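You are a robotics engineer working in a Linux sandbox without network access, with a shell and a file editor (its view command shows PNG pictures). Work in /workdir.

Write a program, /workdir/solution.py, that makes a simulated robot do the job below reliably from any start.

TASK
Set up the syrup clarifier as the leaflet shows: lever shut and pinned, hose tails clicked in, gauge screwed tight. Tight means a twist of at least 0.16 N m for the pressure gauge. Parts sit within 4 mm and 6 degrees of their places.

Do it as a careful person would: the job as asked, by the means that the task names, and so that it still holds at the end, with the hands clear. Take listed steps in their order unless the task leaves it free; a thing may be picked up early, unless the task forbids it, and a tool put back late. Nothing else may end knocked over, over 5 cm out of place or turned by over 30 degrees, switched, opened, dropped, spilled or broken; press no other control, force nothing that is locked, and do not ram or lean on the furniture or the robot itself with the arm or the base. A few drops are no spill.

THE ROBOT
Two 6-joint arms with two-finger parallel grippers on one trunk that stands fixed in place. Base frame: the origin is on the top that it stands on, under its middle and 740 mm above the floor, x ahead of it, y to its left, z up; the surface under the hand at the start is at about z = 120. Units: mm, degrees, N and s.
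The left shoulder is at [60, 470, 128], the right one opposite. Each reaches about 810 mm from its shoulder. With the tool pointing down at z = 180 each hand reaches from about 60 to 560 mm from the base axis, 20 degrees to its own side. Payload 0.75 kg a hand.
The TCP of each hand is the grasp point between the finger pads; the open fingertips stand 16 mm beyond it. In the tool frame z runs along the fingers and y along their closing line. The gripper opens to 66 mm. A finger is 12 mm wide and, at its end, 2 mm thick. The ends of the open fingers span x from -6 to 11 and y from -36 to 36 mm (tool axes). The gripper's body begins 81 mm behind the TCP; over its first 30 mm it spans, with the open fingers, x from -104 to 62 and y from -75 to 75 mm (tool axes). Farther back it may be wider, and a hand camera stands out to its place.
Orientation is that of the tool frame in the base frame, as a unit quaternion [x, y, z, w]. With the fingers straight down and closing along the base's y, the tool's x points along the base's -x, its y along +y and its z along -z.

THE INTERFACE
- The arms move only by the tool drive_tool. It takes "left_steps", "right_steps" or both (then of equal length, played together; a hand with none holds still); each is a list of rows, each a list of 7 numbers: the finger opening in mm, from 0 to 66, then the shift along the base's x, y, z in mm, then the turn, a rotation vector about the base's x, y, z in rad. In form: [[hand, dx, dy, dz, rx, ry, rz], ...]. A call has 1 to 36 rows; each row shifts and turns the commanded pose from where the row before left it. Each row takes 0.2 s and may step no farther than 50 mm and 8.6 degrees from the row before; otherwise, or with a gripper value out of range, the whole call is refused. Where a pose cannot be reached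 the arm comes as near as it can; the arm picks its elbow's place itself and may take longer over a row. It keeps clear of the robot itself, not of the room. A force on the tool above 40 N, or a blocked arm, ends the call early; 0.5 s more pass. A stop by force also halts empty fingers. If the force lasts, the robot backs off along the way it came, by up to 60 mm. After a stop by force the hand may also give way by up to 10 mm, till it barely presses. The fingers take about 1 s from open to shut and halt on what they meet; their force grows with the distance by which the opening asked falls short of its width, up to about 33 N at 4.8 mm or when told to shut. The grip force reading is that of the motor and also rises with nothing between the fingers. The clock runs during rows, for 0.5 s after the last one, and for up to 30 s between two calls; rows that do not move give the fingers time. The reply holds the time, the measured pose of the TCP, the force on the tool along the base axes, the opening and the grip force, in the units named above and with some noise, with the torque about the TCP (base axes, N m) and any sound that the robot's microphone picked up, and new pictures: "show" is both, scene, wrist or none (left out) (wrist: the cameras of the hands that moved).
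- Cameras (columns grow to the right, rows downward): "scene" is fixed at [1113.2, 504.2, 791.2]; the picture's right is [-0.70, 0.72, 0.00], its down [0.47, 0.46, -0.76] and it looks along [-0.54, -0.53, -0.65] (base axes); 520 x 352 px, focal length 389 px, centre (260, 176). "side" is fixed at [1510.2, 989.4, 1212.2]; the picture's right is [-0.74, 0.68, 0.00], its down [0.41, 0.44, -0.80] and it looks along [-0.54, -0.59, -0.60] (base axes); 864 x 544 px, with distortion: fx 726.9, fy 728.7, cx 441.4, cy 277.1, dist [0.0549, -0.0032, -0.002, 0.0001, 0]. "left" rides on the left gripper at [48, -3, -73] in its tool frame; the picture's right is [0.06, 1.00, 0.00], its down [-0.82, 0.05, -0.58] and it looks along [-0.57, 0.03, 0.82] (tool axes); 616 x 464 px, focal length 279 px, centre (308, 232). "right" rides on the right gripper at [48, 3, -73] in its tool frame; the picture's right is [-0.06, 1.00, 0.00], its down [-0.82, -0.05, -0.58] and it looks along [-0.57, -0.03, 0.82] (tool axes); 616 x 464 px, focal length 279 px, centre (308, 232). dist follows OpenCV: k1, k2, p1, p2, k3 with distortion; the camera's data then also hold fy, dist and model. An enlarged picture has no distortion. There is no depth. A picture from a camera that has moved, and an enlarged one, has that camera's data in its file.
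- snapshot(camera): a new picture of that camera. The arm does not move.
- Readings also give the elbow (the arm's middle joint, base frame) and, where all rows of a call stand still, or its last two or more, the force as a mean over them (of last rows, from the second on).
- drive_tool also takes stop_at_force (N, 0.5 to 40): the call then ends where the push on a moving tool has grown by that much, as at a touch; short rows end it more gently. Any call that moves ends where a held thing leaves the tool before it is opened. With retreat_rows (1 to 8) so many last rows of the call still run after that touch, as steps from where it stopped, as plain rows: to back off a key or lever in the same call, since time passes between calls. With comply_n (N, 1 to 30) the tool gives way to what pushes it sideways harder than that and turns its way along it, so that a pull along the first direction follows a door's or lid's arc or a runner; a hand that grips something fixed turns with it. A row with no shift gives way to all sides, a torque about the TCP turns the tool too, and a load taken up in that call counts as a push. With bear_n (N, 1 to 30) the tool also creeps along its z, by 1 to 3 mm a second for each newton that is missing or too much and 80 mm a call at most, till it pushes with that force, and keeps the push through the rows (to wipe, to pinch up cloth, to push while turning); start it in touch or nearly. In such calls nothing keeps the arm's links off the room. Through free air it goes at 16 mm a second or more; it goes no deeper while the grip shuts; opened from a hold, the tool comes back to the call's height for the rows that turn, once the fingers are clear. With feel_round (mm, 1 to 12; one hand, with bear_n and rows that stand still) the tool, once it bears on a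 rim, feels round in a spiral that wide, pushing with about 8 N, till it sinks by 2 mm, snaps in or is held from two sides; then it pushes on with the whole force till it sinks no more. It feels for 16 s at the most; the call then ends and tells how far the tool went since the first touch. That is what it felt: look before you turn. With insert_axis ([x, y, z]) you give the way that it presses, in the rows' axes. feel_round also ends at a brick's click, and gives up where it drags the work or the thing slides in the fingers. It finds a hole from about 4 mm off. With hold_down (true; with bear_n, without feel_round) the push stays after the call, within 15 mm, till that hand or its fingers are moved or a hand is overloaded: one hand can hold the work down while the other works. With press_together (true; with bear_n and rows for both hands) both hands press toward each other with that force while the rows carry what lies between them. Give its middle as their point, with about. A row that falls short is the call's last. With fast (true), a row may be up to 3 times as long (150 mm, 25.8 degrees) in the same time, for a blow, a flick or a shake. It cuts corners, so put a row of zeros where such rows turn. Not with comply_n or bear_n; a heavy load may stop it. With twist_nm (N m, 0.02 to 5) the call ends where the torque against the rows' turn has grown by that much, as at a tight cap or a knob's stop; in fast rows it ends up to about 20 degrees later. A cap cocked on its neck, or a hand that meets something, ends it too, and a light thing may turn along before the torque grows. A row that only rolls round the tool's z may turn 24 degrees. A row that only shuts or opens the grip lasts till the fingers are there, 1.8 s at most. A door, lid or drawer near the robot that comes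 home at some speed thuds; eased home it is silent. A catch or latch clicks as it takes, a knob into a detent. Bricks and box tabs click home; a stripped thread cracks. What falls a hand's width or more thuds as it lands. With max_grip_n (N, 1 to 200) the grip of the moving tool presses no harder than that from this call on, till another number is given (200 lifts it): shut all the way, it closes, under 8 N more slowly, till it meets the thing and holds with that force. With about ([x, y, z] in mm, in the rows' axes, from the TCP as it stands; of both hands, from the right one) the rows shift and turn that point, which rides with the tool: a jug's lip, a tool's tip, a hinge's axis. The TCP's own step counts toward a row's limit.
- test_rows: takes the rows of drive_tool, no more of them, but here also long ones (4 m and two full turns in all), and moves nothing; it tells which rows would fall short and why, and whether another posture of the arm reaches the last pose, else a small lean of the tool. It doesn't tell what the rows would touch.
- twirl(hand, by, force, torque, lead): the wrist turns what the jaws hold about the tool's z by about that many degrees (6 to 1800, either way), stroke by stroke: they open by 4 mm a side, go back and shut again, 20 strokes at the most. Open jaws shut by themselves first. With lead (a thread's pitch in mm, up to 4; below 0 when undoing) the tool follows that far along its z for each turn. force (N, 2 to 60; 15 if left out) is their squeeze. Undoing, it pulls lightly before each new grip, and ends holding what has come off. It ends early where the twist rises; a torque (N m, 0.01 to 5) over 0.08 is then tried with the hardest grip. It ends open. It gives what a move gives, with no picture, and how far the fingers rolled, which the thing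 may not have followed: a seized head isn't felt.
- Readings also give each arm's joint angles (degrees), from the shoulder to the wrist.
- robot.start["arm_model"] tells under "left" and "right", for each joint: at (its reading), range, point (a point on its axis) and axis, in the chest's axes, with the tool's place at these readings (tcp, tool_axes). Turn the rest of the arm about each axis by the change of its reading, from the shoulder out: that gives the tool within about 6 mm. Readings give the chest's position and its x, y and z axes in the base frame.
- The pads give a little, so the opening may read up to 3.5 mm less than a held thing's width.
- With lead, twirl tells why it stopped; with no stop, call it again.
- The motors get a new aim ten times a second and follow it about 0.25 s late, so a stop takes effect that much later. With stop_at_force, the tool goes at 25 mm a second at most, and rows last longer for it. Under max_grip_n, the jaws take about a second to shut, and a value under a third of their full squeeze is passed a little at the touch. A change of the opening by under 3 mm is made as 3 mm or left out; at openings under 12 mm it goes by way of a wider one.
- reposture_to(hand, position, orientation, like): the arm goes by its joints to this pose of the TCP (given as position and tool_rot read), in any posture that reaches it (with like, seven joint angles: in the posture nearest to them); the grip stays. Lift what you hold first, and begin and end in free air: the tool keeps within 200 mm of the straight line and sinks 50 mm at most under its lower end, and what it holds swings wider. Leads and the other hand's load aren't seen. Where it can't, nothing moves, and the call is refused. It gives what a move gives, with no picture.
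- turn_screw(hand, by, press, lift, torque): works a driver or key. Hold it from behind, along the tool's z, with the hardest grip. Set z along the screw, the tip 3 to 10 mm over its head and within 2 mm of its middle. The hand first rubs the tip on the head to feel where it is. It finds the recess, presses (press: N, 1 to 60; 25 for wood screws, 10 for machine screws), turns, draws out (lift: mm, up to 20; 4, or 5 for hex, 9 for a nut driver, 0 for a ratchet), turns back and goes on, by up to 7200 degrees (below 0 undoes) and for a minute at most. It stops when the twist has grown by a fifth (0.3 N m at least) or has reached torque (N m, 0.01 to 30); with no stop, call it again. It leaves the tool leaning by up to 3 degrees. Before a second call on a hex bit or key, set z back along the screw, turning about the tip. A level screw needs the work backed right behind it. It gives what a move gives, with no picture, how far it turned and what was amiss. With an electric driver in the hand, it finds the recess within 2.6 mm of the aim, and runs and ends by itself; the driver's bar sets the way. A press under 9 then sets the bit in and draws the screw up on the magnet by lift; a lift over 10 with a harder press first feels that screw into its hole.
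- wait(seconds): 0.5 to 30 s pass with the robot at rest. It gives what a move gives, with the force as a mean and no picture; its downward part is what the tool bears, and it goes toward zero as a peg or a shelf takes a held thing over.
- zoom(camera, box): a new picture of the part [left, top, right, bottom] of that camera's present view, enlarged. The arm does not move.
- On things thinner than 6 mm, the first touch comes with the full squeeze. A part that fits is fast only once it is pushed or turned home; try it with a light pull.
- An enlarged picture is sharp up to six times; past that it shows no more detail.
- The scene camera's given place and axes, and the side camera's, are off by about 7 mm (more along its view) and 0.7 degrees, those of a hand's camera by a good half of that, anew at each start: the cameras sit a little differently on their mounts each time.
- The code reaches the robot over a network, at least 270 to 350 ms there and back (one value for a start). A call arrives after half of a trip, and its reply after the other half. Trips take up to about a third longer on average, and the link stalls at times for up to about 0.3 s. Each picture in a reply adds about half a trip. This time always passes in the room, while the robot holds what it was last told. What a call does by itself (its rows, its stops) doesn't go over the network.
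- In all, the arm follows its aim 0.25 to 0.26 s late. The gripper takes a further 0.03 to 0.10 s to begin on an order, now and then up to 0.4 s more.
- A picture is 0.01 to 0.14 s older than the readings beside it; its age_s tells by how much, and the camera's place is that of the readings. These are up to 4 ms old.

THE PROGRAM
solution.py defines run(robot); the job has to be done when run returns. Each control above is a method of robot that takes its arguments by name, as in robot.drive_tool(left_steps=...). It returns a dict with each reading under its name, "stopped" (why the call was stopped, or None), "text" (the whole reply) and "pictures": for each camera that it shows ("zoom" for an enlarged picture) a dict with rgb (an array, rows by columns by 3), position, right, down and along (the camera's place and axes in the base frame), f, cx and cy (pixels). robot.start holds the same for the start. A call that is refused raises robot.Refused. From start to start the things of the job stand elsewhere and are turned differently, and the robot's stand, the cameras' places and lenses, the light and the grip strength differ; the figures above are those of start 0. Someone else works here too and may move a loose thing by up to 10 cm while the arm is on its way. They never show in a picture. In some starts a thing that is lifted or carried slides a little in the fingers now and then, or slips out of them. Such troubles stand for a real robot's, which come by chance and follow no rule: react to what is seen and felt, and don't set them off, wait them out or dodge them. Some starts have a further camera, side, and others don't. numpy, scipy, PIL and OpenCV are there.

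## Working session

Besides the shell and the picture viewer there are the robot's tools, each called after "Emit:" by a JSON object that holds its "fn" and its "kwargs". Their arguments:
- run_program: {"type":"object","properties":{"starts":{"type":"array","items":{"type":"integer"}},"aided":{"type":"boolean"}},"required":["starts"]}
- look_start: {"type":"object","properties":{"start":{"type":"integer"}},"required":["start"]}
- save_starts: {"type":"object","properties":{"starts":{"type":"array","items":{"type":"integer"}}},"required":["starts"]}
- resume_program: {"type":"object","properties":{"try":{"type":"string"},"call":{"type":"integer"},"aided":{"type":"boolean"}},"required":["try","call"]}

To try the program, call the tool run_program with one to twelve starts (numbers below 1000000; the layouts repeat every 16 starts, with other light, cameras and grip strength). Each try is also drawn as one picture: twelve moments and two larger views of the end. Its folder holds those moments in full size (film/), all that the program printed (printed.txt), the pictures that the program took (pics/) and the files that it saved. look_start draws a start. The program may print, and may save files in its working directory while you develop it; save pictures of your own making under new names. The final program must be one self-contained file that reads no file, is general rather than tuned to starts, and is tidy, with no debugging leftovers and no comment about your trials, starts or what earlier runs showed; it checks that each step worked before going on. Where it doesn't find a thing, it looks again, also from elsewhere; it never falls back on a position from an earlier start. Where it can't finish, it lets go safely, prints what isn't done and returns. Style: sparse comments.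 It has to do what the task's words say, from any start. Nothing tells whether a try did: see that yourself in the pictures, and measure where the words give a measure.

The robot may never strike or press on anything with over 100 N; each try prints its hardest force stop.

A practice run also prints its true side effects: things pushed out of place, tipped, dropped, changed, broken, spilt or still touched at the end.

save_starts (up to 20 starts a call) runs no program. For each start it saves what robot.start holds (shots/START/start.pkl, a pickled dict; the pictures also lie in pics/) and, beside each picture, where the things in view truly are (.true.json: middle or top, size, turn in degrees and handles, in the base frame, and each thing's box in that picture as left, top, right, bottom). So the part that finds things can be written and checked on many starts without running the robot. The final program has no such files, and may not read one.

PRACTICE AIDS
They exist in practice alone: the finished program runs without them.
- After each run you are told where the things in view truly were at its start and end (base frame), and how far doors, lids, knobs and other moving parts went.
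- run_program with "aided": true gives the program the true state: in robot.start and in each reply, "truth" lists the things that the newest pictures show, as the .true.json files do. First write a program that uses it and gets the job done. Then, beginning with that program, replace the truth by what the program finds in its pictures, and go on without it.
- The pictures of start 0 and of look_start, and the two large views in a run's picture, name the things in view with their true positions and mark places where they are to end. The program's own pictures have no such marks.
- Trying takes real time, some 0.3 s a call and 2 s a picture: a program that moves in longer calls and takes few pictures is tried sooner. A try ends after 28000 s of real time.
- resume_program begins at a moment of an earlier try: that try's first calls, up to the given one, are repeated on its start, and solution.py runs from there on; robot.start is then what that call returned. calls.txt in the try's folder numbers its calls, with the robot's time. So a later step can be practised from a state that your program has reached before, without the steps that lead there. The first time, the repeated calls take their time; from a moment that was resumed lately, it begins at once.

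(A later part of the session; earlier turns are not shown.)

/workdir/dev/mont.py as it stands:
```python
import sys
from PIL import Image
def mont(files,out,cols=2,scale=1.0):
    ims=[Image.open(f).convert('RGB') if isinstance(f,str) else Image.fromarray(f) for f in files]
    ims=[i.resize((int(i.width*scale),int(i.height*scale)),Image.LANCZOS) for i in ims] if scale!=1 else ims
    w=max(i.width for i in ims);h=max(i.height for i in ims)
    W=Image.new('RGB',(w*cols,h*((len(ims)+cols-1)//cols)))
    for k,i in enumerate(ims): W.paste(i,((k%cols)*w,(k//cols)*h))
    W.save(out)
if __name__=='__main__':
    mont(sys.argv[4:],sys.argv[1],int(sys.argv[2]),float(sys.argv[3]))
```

```bash
cd /workdir; for s in 53 59 56; do echo == $s; sed -n '/^DONE 8/,$p' runs/035_start$s/trace.txt | grep -v "travel\|anchored" | sed 's/np.float32//g; s/array//g' | awk '{print} /TROUBLE/{n++} n==2{exit}' | grep -v "^     lower" | head -60 | cut -c1-170; done; python3 dev/mont.py pics/a.png 4 0.62 runs/035_start53/takegauge8* runs/035_start53/gauge869* runs/035_start53/seekgauge* runs/035_start59/takegauge7* runs/035_start59/gauge743* runs/035_start59/seekgauge7* runs/035_start56/gauge820*;  ls runs/035_start53/takegauge8* runs/035_start53/gauge869* runs/035_start53/seekgauge* runs/035_start59/takegauge7* runs/035_start59/gauge743* runs/035_start59/seekgauge7* runs/035_start56/gauge820*
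```

```text
== 53
DONE 8 clicking the blue tail in 853 1561.8
CHECKPOINT 8 call 853 t 1561.8
plan gauge 0.7 tilts 50.0 50.0 grip [-3.11  0.   44.58] [ 0.77  0.   -0.64] to [439.16 -86.99 139.7 ]
plan gauge 0.7 tilts 50.0 50.0 grip [-3.11  0.   44.58] [ 0.77  0.   -0.64] to [439.16 -86.99 139.7 ]
observe tray left True 6.33 0.86 [-1.56 -1.36  0.66 -0.11  0.01 -0.03]
observe tray left True 6.45 0.86 [-0.58 -0.21  0.62 -0.1   0.02 -0.13]
refit gauge 0.73 [ 0.55 -0.01  0.06 -0.11  0.1  -0.1 ]
take gauge 19.0 20 [ 0.05  0.65 -0.52  0.37  0.25  0.29]
observe press right False 3.47 0.64 [0.52 0.73 0.   0.19 0.04 0.25]
   seat left 0.64 [ 1.23  0.33 -0.63 -0.    0.04 -0.  ]
   seat right 0.53 [-0.23  0.86  0.6   0.16 -0.11 -0.  ]
refit gauge 0.37 [ 0.13 -0.38 -0.36 -0.78 -0.53  0.06]
refit gauge 0.39 [ 0.06 -0.33 -1.08  0.4  -0.46 -1.56]
TROUBLE setting the gauge in Trouble('the gauge is not where it should be') 869 
   call 875 drive_tool {} stopped in row 17 (left hand): the force on the tool passed its limit at 48 N (the readings are from after the stop); the commanded pose is now 
observe press scene True 7.09 0.69 [-0.34  0.38 -0.84 -0.   -0.07 -0.28]
observe rack scene True 7.37 0.66 [-3.62 -0.08  0.94  0.13  0.51  0.02]
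observe tray scene True 7.52 0.86 [ 3.23  2.73 -0.83 -0.27 -0.12 -0.35]
seek gauge 0.0 [293.06 480.5  269.96] 0.0 0.0
blobs gauge
blobs gauge ((0.57351387), ([378., 138.,   9.])) ((0.50654334), ([462.,  70.,   9.])) ((0.43367568), ([440., 328.,  48.]))
observe tray left False 3.08 1.0 [-0.09  0.02  0.01 -0.   -0.07  0.04]
observe tray left False 5.43 1.0 [ 0.09 -0.53 -0.13 -0.01 -0.03  0.06]
seek gauge 0.14 [371.44 125.06  20.  ] 84.37 69.85
blobs gauge ((0.834416), ([386., 134.,   9.])) ((0.4615391), ([382., 198.,  48.]))
seek gauge 0.18 [371.12 132.57  25.7 ] -82.0 66.86
seek gauge 0.15 [382.63 195.98  31.7 ] 104.46 1.69
TROUBLE setting the gauge in Trouble('the left hand finds no place to look from') 894 
== 59
DONE 8 clicking the blue tail in 725 1344.9
CHECKPOINT 8 call 725 t 1344.9
plan gauge 0.84 tilts 60.0 60.0 grip [ 4.31 -0.   43.93] [-0.87  0.   -0.5 ] to [504.84 -82.   139.7 ]
plan gauge 0.84 tilts 60.0 60.0 grip [ 4.31 -0.   43.93] [-0.87  0.   -0.5 ] to [504.84 -82.   139.7 ]
observe tray left True 6.33 0.86 [ 1.3   1.29  0.46  0.03 -0.11  0.32]
observe tray left True 6.48 0.86 [ 0.44  0.02  0.46  0.04 -0.11 -0.01]
refit gauge 0.74 [-0.16 -0.11  0.13 -0.1  -0.08  0.07]
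take gauge 19.2 20 [-0.14 -0.15  0.55  0.21 -0.4   0.32]
observe press right False 3.52 0.7 [ 0.76  1.15 -0.45  0.12  0.06  0.1 ]
   seat left 0.94 [ 0.87  1.11 -1.74 -0.02 -0.01 -0.01]
   seat right 0.64 [-0.27  0.67  0.12  0.11 -0.01 -0.04]
refit gauge 0.42 [ 0.26 -0.23  0.15 -0.66  1.    1.18]
refit gauge 0.39 [-0.01 -0.11  0.05 -0.38 -0.    0.83]
TROUBLE setting the gauge in Trouble('the gauge is not where it should be') 743 
observe press scene True 7.27 0.76 [ 0.59  0.23  0.88 -0.02  0.06 -0.13]
observe rack scene True 7.37 0.56 [-1.6   3.52  0.12  0.35 -0.19 -0.65]
observe tray scene True 7.37 0.71 [-0.23  0.06 -2.04 -0.34  0.1  -0.26]
seek gauge 0.02 [532.5  436.49  25.23] -68.07 100.0
blobs gauge ((0.511882), ([546., 380.,  48.])) ((0.45817158), ([534., 554.,  33.])) ((0.39466983), ([482., 376.,  33.]))
seek gauge 0.15 [579.15 398.18  31.93] 5.6 98.62
seek gauge 0.18 [557.32 568.09  26.74] 18.55 90.79
blobs gauge ((0.7116514), ([506., 162.,  20.])) ((0.4266633), ([564., 134.,   9.])) ((0.3952305), ([330., 104.,  48.]))
observe tray left False 4.18 1.0 [ 1.09  0.64 -0.13  0.05 -0.02  0.21]
observe tray left False 2.6 0.92 [ 0.78  1.01  0.1  -0.1  -0.01  0.27]
seek gauge 0.32 [516.07 128.01  24.64] -12.75 91.62
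blobs gauge ((0.6124244), ([472., 158.,   9.])) ((0.5181231), ([402., 158.,  20.])) ((0.44260606), ([654., 112.,   9.]))
seek gauge 0.31 [483.46 120.02  30.72] 88.35 70.55
seek gauge 0.13 [418.34 135.99  29.03] 1.72 92.67
observe tray left False 3.56 1.0 [ 0.68  0.05 -0.35  0.03 -0.06  0.07]
observe tray left False 3.34 1.0 [ 0.62  0.03 -0.32  0.02 -0.06  0.04]
seek gauge 0.29 [554.37  98.42  33.64] 69.71 67.97
blobs gauge ((0.8677601), ([506.,  20.,   9.])) ((0.86175704), ([534.,  94.,  48.])) ((0.6756552), ([468., 140.,  48.]))
seek gauge 0.25 [519.73  47.16  28.09] 176.52 100.64
seek gauge 0.5 [518.84  56.32  71.3 ] 153.38 89.95
TROUBLE setting the gauge in Trouble('the left hand finds no grip on the gauge') 776 
== 56
DONE 8 clicking the blue tail in 768 1472.4
CHECKPOINT 8 call 768 t 1472.4
plan gauge 0.94 tilts 60.0 60.0 grip [ 4.31 -0.   43.93] [-0.87  0.   -0.5 ] to [ 464.69 -101.    139.7 ]
plan gauge 0.94 tilts 60.0 60.0 grip [ 4.31 -0.   43.93] [-0.87  0.   -0.5 ] to [ 464.69 -101.    139.7 ]
observe tray left True 6.29 0.86 [ 0.95 -0.56 -0.6  -0.11 -0.17  0.16]
refit gauge 0.68 [ 0.92  0.42 -0.19  0.07  0.02 -0.03]
take gauge 19.1 20 [-0.68  0.19  0.46  0.11 -0.11 -0.07]
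observe press right False 3.45 0.68 [-0.03 -0.15 -0.16  0.19  0.02 -0.04]
   seat left 0.75 [ 1.05  0.54  0.57 -0.02  0.05 -0.01]
   seat right 0.51 [ 0.01  0.79  0.75  0.29 -0.15 -0.  ]
refit gauge 0.33 [ 0.24  0.2   0.1  -0.23  0.07 -1.46]
refit gauge 0.44 [-1.29  1.17 -0.36 -0.21  1.03 -1.4 ]
   seat left 0.75 [ 1.07  0.55  0.74 -0.01  0.06 -0.01]
   seat right 0.52 [-0.14  0.93  0.86  0.31 -0.14  0.03]
refit gauge 0.51 [ 0.59 -0.14 -0.29  0.31 -0.53  1.  ]
  tip [-0.06  0.89  4.4 ] 0.4
   seat left 0.74 [ 1.08  0.64  0.57 -0.02  0.05 -0.01]
   seat right 0.56 [-0.13  0.93  0.66  0.19 -0.08  0.02]
refit gauge 0.53 [-0.85  0.17  0.1  -0.06  0.03 -0.49]
  tip [-1.32  1.15  3.07] 0.27
   seat left 0.52 [ 0.05  0.65 -0.13 -0.01  0.01 -0.01]
   seat right 0.55 [ 0.01  0.87  0.56  0.22 -0.09 -0.  ]
refit gauge 0.51 [-1.14 -0.07  0.16 -0.33 -0.15 -0.29]
  tip [0.86 0.01 1.14] 0.54
   seat left 0.59 [ 0.96  0.73  0.22 -0.02  0.04 -0.01]
   seat right 0.54 [-0.03  0.88  0.54  0.22 -0.1   0.  ]
refit gauge 0.44 [ 1.15  0.33 -1.03  0.33  0.32 -0.31]
refit gauge 0.44 [ 0.08 -0.01 -0.31 -0.34 -0.84 -0.66]
  tip [0.34 0.   0.12] 0.52
  push 3 [-0.66  0.63  2.42 -0.43  0.27 -0.2 ] [-0.1 -0.1 -0.9] []
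  push 6 [-0.62  0.73  2.25 -0.55  0.35 -0.63] [ 0.5 -2.8  1.7] []
   seat left 0.47 [ 3.18  0.21  1.87 -0.38  0.51 -0.03]
   seat right 0.48 [ 0.09  1.18  0.68  0.29 -0.17  0.14]
refit gauge 0.22 [-0.11  0.22  0.46 -0.37 -0.07  0.27]
refit gauge 0.4 [ 0.35  1.53  4.9  -1.23  6.45 -1.98]
TROUBLE setting the gauge in Trouble('the gauge is not where it should be') 820 
observe press scene True 7.4 0.73 [ 2.45  0.84 -0.57 -0.21  0.38 -0.17]
observe rack scene True 7.38 0.58 [-3.9   0.67  1.27  0.34 -0.18 -0.6 ]
observe tray scene True 7.43 0.83 [ 3.79  3.15 -2.57 -0.19 -0.08  0.06]
seek gauge 0.6 [ 463.78 -100.66  167.03] 109.12 1.08
plan gauge 1.18 tilts 58.92 60.0 grip [ 4.31 -0.   43.93] [-0.87  0.   -0.5 ] to [463.23 -99.22 139.7 ]
refit gauge 0.74 [ 0.08  0.53 -0.19  0.22 -0.34  1.38]
take gauge 19.1 20 [ 0.55  1.63 -0.37 -0.05  0.22  0.08]
observe press right False 3.64 0.68 [-1.45 -1.   -0.17  0.09 -0.06  0.19]
observe press right False 3.43 0.68 [-0.03 -0.06 -0.16  0.09 -0.05  0.01]
   seat left 0.76 [ 0.73  0.66  0.79 -0.02  0.05 -0.01]
   seat right 0.5 [-0.36  0.97  0.93  0.2  -0.11  0.01]
refit gauge 0.36 [-0.12  0.85 -0.16  1.04  0.02 -0.11]
refit gauge 0.5 [-0.5   0.82  0.36 -0.86  3.15 -2.2 ]
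   seat left 0.75 [ 0.44  0.6   0.86 -0.01  0.04 -0.01]
   seat right 0.51 [-0.59  0.93  0.98  0.19 -0.12  0.02]
refit gauge 0.52 [-0.14  0.22  0.73 -0.1   0.55 -0.13]
  tip [0.14 1.01 5.56] 0.76
   seat left 0.68 [ 0.13  0.65  0.53 -0.01  0.02 -0.01]
   seat right 0.54 [-0.74  0.98  1.05  0.16 -0.09  0.03]
refit gauge 0.46 [-0.56  0.06  0.59 -0.48  1.22 -0.49]
refit gauge 0.47 [-0.03 -0.    0.   -0.01  0.11 -0.02]
  tip [-0.51  0.96  1.94] 1.34
   seat left 0.62 [ 0.53  0.78  0.9  -0.01  0.04 -0.01]
   seat right 0.53 [-0.71  1.02  1.03  0.18 -0.1   0.02]
runs/035_start53/gauge869left.png
runs/035_start53/gauge869right.png
runs/035_start53/seekgauge884.png
runs/035_start53/seekgauge894.png
runs/035_start53/seekgauge922.png
runs/035_start53/seekgauge950.png
runs/035_start53/seekgauge955.png
runs/035_start53/seekgauge959.png
runs/035_start53/seekgauge969.png
runs/035_start53/takegauge857.png
runs/035_start56/gauge820left.png
runs/035_start56/gauge820right.png
runs/035_start59/gauge743left.png
runs/035_start59/gauge743right.png
runs/035_start59/seekgauge762.png
runs/035_start59/seekgauge772.png
runs/035_start59/seekgauge776.png
runs/035_start59/seekgauge796.png
runs/035_start59/takegauge729.png
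```

View /workdir/pics/a.png

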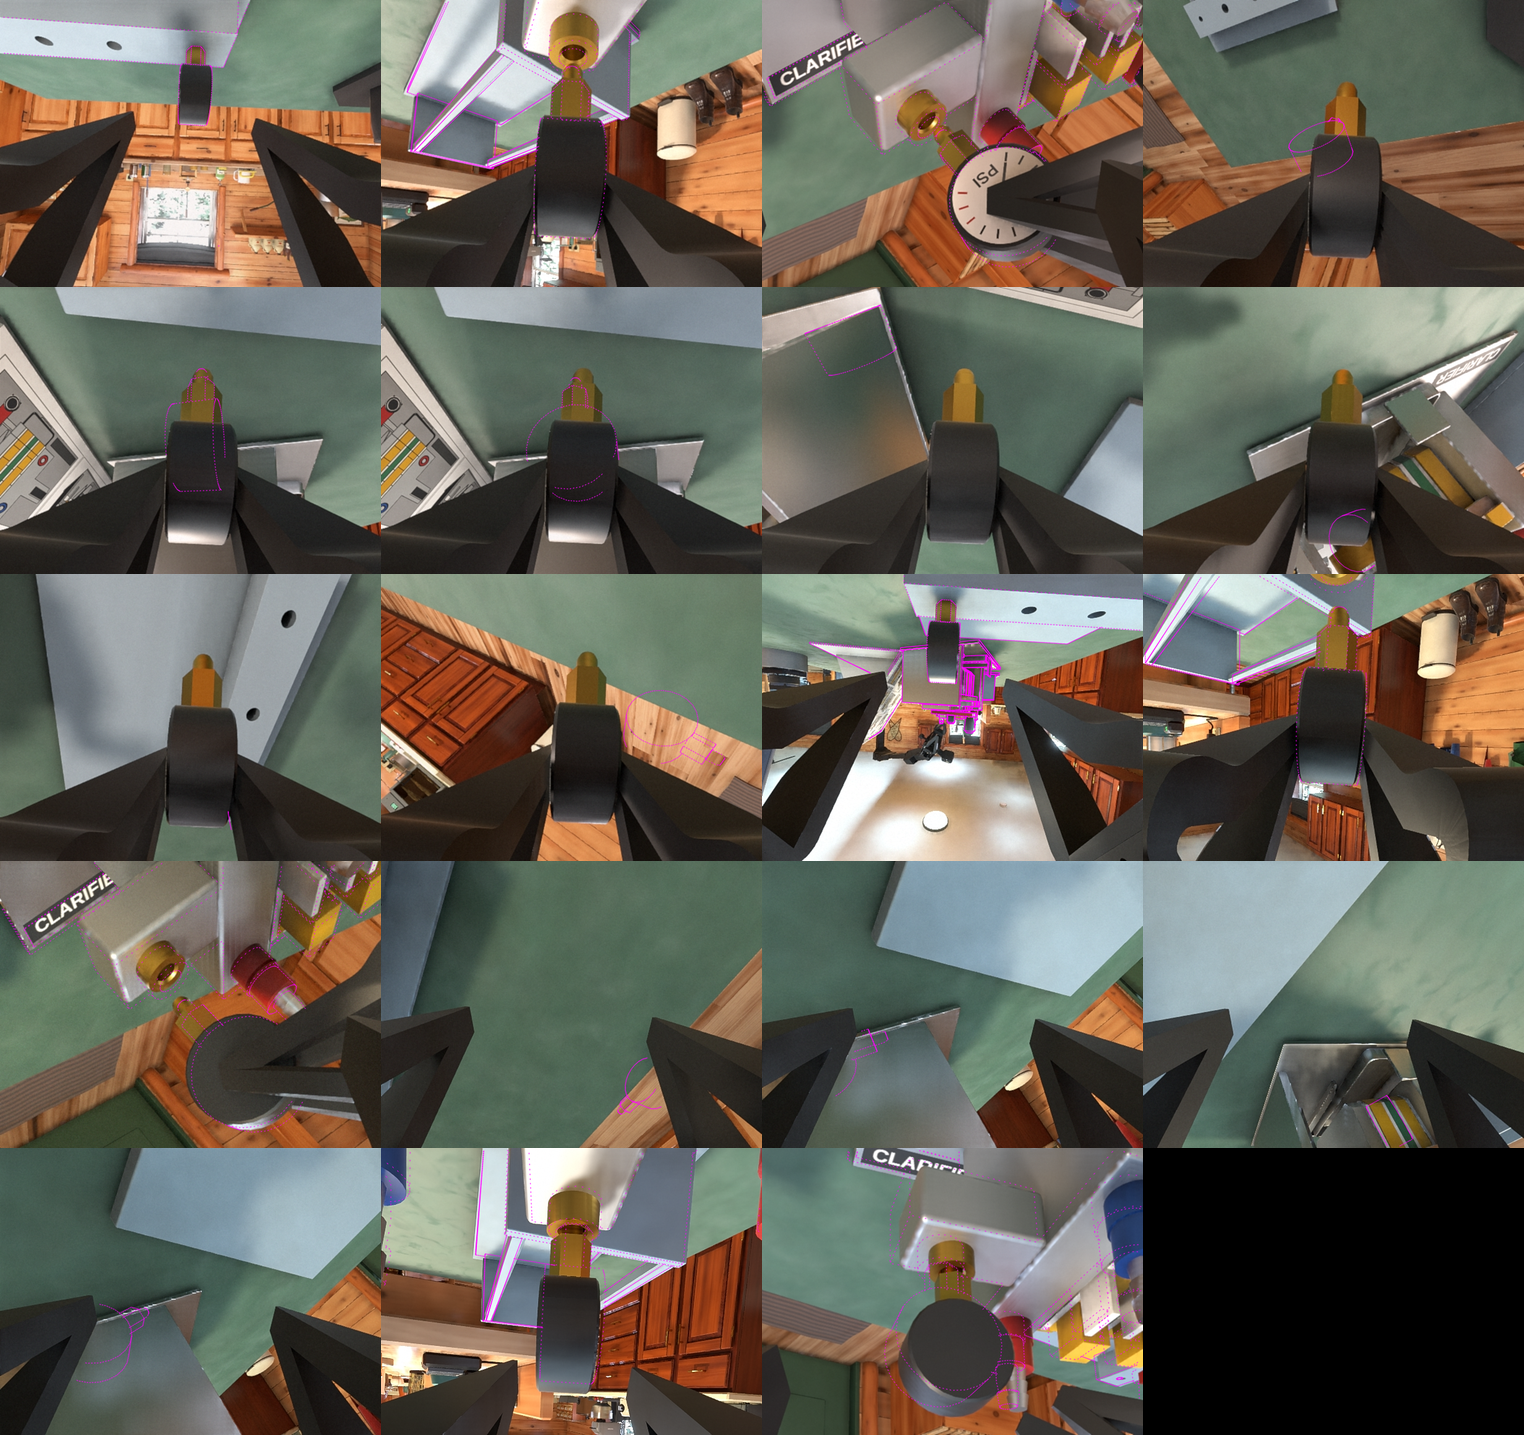

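```bash
cd /workdir; wc -l src/*.py; cat src/a_geometry.py src/b_things.py
```

```text
   205 src/a_geometry.py
    88 src/b_things.py
   209 src/c_vision.py
   197 src/d_arms.py
   306 src/e_cell.py
   141 src/f_loose.py
   149 src/f_press.py
   122 src/g_handling.py
   116 src/g_pan.py
   131 src/h_plates.py
    94 src/j_lever.py
   256 src/k_plugs.py
    94 src/m_job.py
    18 src/z_trace.py
  2126 total
"""Sets up the syrup clarifier: pan, plate stack, lever, pin, hose tails and gauge."""
import contextlib
import itertools

import cv2
import numpy as np
from scipy.optimize import least_squares
from scipy.spatial.transform import Rotation

# ---------------------------------------------------------------- poses (mm, degrees)


def turn(axis, degrees):
    c, s = np.cos(np.radians(degrees)), np.sin(np.radians(degrees))
    i, j = (axis + 1) % 3, (axis + 2) % 3
    T = np.eye(4)
    T[i, i], T[i, j], T[j, i], T[j, j] = c, -s, s, c
    return T


def rx(degrees):
    return turn(0, degrees)


def ry(degrees):
    return turn(1, degrees)


def rz(degrees):
    return turn(2, degrees)


def at(x=0.0, y=0.0, z=0.0):
    T = np.eye(4)
    T[:3, 3] = x, y, z
    return T


def flat(x, y, yaw):
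    return at(x, y) @ rz(yaw)


def inv(T):
    U = np.eye(4)
    U[:3, :3] = T[:3, :3].T
    U[:3, 3] = -U[:3, :3] @ T[:3, 3]
    return U


def apply(T, points):
    return np.asarray(points, float) @ T[:3, :3].T + T[:3, 3]


def twist(x):
    T = at(*x[:3])
    T[:3, :3] = cv2.Rodrigues(np.radians(np.array(x[3:], float)))[0]
    return T


def untwist(T):
    return np.r_[T[:3, 3], Rotation.from_matrix(T[:3, :3]).as_rotvec(degrees=True)]


def wrap(degrees):
    return (degrees + 180) % 360 - 180


def bearing(v):
    return np.degrees(np.arctan2(v[1], v[0]))


def yaw_of(T):
    return bearing(T[:3, 0])


def tilt_of(T):
    return np.degrees(np.arccos(np.clip(T[2, 2], -1, 1)))


def norm(v):
    return np.linalg.norm(v, axis=-1)


def between(A, B, s):
    x = untwist(inv(A) @ B)
    return A @ twist(x * s)


def leaning(azimuth, tilt, roll=0.0):
    """Fingers down, leant toward the azimuth; with roll 0 the camera is on the lower side."""
    return rz(azimuth) @ ry(180 - tilt) @ rz(roll)


# ---------------------------------------------------------------- shapes


class Piece:
    """A convex solid between two polygons, or only the mouth of a hole."""

    def __init__(self, low, high, colour=None, smooth=False, solid=True):
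        self.low, self.high, self.colour, self.smooth, self.solid = low, high, colour, smooth, solid

    def moved(self, T):
        return Piece(apply(T, self.low), apply(T, self.high), self.colour, self.smooth, self.solid)


def moved(T, pieces):
    return [p.moved(T) for p in pieces]


def prism(outline, z0, z1, colour=None, top=None, **kind):
    lift = lambda xy, z: np.c_[np.array(xy, float), np.full(len(xy), float(z))]
    return Piece(lift(outline, z0), lift(outline if top is None else top, z1), colour, **kind)


def rectangle(x0, x1, y0, y1):
    return [(x0, y0), (x1, y0), (x1, y1), (x0, y1)]


def box(x0, x1, y0, y1, z0, z1, colour=None):
    return prism(rectangle(x0, x1, y0, y1), z0, z1, colour)


def rod(x, y, radius, z0, z1, colour=None, top=None, solid=True):
    a = np.arange(24) * np.pi / 12
    ring = np.c_[np.cos(a), np.sin(a)]
    return prism(ring * radius + (x, y), z0, z1, colour, ring * (top or radius) + (x, y), smooth=True, solid=solid)


def hole(x, y, radius, z):
    return rod(x, y, radius, z - 1, z, solid=False)


class Shape:
    """Pieces with points along their edges, for fitting to pictures and for clearance."""
    SIDES = 14

    def __init__(self, pieces, step=2.5):
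        self.pieces = pieces
        edges, planes = [], []
        for p in pieces:
            low2, high2 = np.roll(p.low, -1, 0), np.roll(p.high, -1, 0)
            side = np.cross(low2 - p.low, p.high - p.low)
            side /= norm(side)[:, None]
            up = np.cross(p.high[1] - p.high[0], p.high[2] - p.high[1])
            up = np.tile(up / norm(up), (len(side), 1))
            no = np.zeros((len(side), 1))
            edges.append(np.c_[p.high, high2, side, up, no, no + p.solid])
            if p.solid:
                edges.append(np.c_[p.low, low2, side, -up, no, no + 1])
                edges.append(np.c_[p.low, p.high, side, np.roll(side, 1, 0), no + p.smooth, no + 1])
                k = 2 if len(side) > 12 else 1
                out = np.cross(np.roll(p.low, -k, 0) - p.low, p.high - p.low)[::k]
                out = np.r_[out / norm(out)[:, None], up[:1], -up[:1]]
                faces = np.c_[out, (out * np.r_[p.low[::k], p.high[:1], p.low[:1]]).sum(1)]
                planes.append(faces[np.arange(self.SIDES) % len(faces)])
        self.planes = np.concatenate(planes).astype(np.float32)
        edges = np.concatenate(edges)
        span = edges[:, 3:6] - edges[:, :3]
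        count = np.maximum(1, np.round(norm(span) / step)).astype(int)
        e, span = np.repeat(edges, count, 0), np.repeat(span, count, 0)
        points = e[:, :3] + span * np.concatenate([(np.arange(n) + 0.5) / n for n in count])[:, None]
        a, b, smooth = e[:, 6:9], e[:, 9:12], e[:, 12] > 0
        in1, in2, in3 = (self.distance(points + 0.4 * v) < 0 for v in (a - b, b - a, a + b))
        keep = np.where(smooth, ~in3, (~in1 & ~in2) | ((in1 ^ in2) & in3)) | (e[:, 13] == 0)
        self.points, self.along = points[keep], (span / norm(span)[:, None])[keep]
        self.face1, self.face2, self.smooth = a[keep], b[keep], smooth[keep]
        self.skin = self.points[np.unique((self.points // 5).astype(int), axis=0, return_index=True)[1]]
        self.low, self.high = points.min(0), points.max(0)
        self.middle, self.radius = (self.low + self.high) / 2, norm(self.high - self.low) / 2

    def distance(self, points):
        d = points.astype(np.float32) @ self.planes[:, :3].T - self.planes[:, 3]
        return d.reshape(len(points), len(self.planes) // self.SIDES, self.SIDES).max(2).min(1)

    def hides(self, eye, points, margin):
        room = self.planes[:, 3] + np.float32(margin) - self.planes[:, :3] @ eye.astype(np.float32)
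        rate = (points - eye).astype(np.float32) @ self.planes[:, :3].T
        rate[np.abs(rate) < 1e-6] = 1e-6
        t = (room / rate).reshape(len(points), len(self.planes) // self.SIDES, self.SIDES)
        enters = (rate < 0).reshape(t.shape)
        return (np.where(enters, t, 0).max(2) < np.minimum(np.where(enters, 1, t).min(2), 1)).any(1)

    def visible(self, eye):
        f1, f2 = (((eye - self.points) * f).sum(1) > 0 for f in (self.face1, self.face2))
        i = np.flatnonzero(np.where(self.smooth, f1 ^ f2, f1 | f2))
        return i[~self.hides(eye, self.points[i], -0.4)]


def clearance(shape, T, others, limit=25.0):
    """The least gap between a shape and the table or the others, up to the limit."""
    least = min(limit, apply(T, shape.skin)[:, 2].min())
    for other, U in others:
        V = inv(U) @ T
        if norm(apply(V, shape.middle) - other.middle) > shape.radius + other.radius + least:
            continue
        for a, b, W in ((shape, other, V), (other, shape, inv(V))):
            points = apply(W, a.skin)
            near = max(least, 0)
            points = points[((points > b.low - near) & (points < b.high + near)).all(1)]
            if len(points):
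                least = min(least, b.distance(points).min())
    return float(least)


# ---------------------------------------------------------------- the things of the job
# The press: origin under the head's inner face, x from head to cam, y from front to back.

PRESS_MIDDLE = (24.0, -12.5, 0.0)
PIVOT, PIN_HOLE = (104.7, 0.0), (104.7, -36.2)
LEVER_OPEN, LEVER_SHUT, KNOB = 30.0, -90.0, 79.8
SOCKETS = {'red': (-16.4, -50.3), 'blue': (-16.4, 50.3)}
PORT = (-68.5, 0.0)
PRESS = Shape([
    box(-95, 143, -100, 75, 0, 5.2), box(-32, 0, -68, 68, 5.2, 129.4), box(-86, -32, -16.5, 16.5, 103.5, 129.4),
    *(rod(x, y, 10.5, 129.4, 142, colour) for colour, (x, y) in SOCKETS.items()),
    *(hole(x, y, 5.1, 142) for x, y in SOCKETS.values()),
    rod(*PORT, 9.5, 129.4, 139.7, 'yellow'), hole(*PORT, 5.5, 139.7),
    box(134.8, 142.3, -68, 68, 5.2, 117.2), box(94.3, 142.3, -50.2, 14, 118.3, 127.8), hole(*PIN_HOLE, 3.7, 127.8),
    box(0, 134.8, 54.3, 61.7, 94.5, 107), box(0, 134.8, -61.7, -54.3, 94.5, 107),
    rod(*PIVOT, 5, 5.2, 67.7), rod(*PIVOT, 4, 91.7, 118.3),
    prism([(81.2, -49.3), (81.2, 54), (73.6, 54), (73.6, -34.2), (80.2, -49.3)], 5.2, 11.2),
    box(0, 81.2, 54, 59, 5.2, 11.2), box(-90.4, -5.2, -95.4, -77.7, 5.2, 5.65)])
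LEVER = Shape([box(-8.8, 88.6, -9, 9, 131.3, 139, 'red'), hole(36.2, 0, 3.7, 139), rod(0, -8, 22, 67.7, 91.7),
               rod(KNOB, 0, 9.1, 139, 168, top=11.2), rod(KNOB, 0, 11.2, 168, 172.4, top=7)])

# The plates: origin at the middle of the top edge, x across the thickness.
PLATE_KINDS = {'pad': (2, 0, 'white'), 'frame': (8, -29, 'yellow'), 'ribbed': (5, 29, 'green'), 'end': (7, 0, None)}
RACKED = ['pad'] * 4 + ['frame', 'frame', 'ribbed', 'end']
STACK = ['pad', 'frame', 'pad', 'ribbed', 'pad', 'frame', 'pad', 'end']
RACK_TOP, PRESS_TOP = 119.0, 129.6


def plate_pieces(half, tab, colour):
    body = prism([(-40.6, -100), (40.6, -100), (50, -90.6), (50, 0), (-50, 0), (-50, -90.6)], -half, half, colour)
    upright = [body, box(-70, 70, -22.5, -10, -half, half, colour), box(tab - 11, tab + 11, 0, 22, -half, half, colour)]
    return moved(rz(90) @ rx(90), upright)


def rack_slot(i):
    return at(118.8 - 33.6 * i, 0, RACK_TOP)


PLATES = {kind: Shape(plate_pieces(*size)) for kind, size in PLATE_KINDS.items()}
RACK = Shape([box(-150, 150, -78.5, 78.5, 0, 6),
              box(140.3, 146.5, -65.8, 65.8, 6, 96.5), box(-146.5, -140.3, -65.8, 65.8, 6, 96.5),
              box(-140.3, 140.3, 54, 61.5, 84, 96.1), box(-140.3, 140.3, -61.5, -54, 84, 96.1)])

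# The tray: origin under the middle of its block, y toward the gauge.
TRAY = Shape([box(-146, 45.4, -111, 111, 0, 11), box(-20, 20, -101, 101, 11, 41.3), hole(0, -82.8, 3.3, 41.3)])
TRAY_SEATS = {'red': at(0, -35.4, 41.3), 'blue': at(0, 15.2, 41.3), 'gauge': at(0, 75.9, 41.3)}

# Tails, gauge and pin: origin where they come to rest on their seat, z up their axis.
TAILS = {colour: Shape([rod(0, 0, 4.5, -11, 0), rod(0, 0, 9.5, 0, 14.2, colour), rod(0, 0, 5.6, 14.2, 21.7),
                        rod(0, 0, 5.6, 21.7, 28.3, top=4.5), rod(0, 0, 5.6, 28.3, 35.5, top=4.5)], 1.5) for colour in SOCKETS}
DIAL = 34.4
GAUGE = Shape([rod(0, 0, 2.3, -8.3, -6.5, top=3.3), rod(0, 0, 3.3, -6.5, 0),
               prism([rz(a)[:2, 0] * 6.9 for a in range(30, 390, 60)], 0, 14.5, 'yellow'),
               rod(0, 0, 20.9, -10, 10, 'black').moved(at(z=DIAL) @ rx(90))], 1.5)
PIN = Shape([rod(0, 0, 1.6, -24.3, -21.2, top=2.8), rod(0, 0, 2.8, -21.2, 0), rod(0, 0, 8.1, 0, 15.2, 'black'),
             rod(0, 0, 8.1, 15.2, 18.3, top=6)], 1.0)

# The pan: origin under its middle, y toward its nose.
PAN = Shape([box(-33.4, 33.4, -75.4, 75.4, 0, 1.3), box(-33.4, -32.1, -73, 73, 1.3, 12.6), box(32.1, 33.4, -73, 73, 1.3, 12.6),
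             box(-31, 31, 74.1, 75.4, 1.3, 12.6), box(-31, 31, -75.4, -74.1, 1.3, 12.6), box(-15, 15, -78, -75.4, 2, 39.5)], 2.0)
PAN_TAB = Shape([box(-15, 15, -78, -75.4, 12.6, 39.5)], 1.0)
PAN_HOME = at(36.8, -21.4, 5.2)


def hand_shape(width):
    pieces = [prism([(-20, -75), (20, -75), (33, -20), (33, 20), (20, 75), (-20, 75), (-33, 20), (-33, -20)], -102, -77),
              box(-55, 20, -16, 16, -135, -102), rod(0, 0, 36, -235, -130),
              box(-105, -55, -22, 22, -130, -84), box(30, 63, -11, 11, -89, -69)]
    finger = [prism(rectangle(-26, 22, 6.5, 28), -52, 16, top=rectangle(-1.5, 8.5, 0, 1.8)), box(-28, 24, 6.5, 28, -77, -52)]
    return Shape(pieces + both_fingers(finger, width), 3.0)


def both_fingers(finger, width):
    one = moved(at(y=width / 2), finger)
    return one + [Piece(p.low[::-1] * (1, -1, 1), p.high[::-1] * (1, -1, 1)) for p in one]


def finger_ends(width):
    finger = prism(rectangle(-16.1, 16.5, 4, 20.2), -25, 16, top=rectangle(-1.5, 8.55, 0, 1.75))
    return Shape(both_fingers([finger], width), 1.0)


UPPER_ARM_SHAPE = Shape([rod(0, 0, 32, 60, 320)], 10.0)
FOREARM_SHAPE = Shape([rod(0, 0, 32, -30, 190), rod(0, 0, 54, 190, 345)], 15.0)

# The leaflet leans on a foot along x, its face toward -y.
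LEAFLET = Shape([prism(rectangle(-210, 210, -96.5, -92), 0, 265, 'white', top=rectangle(-210, 210, 55, 59)),
                 box(-210, 210, -92, 96.5, 0, 3)], 5.0)
```

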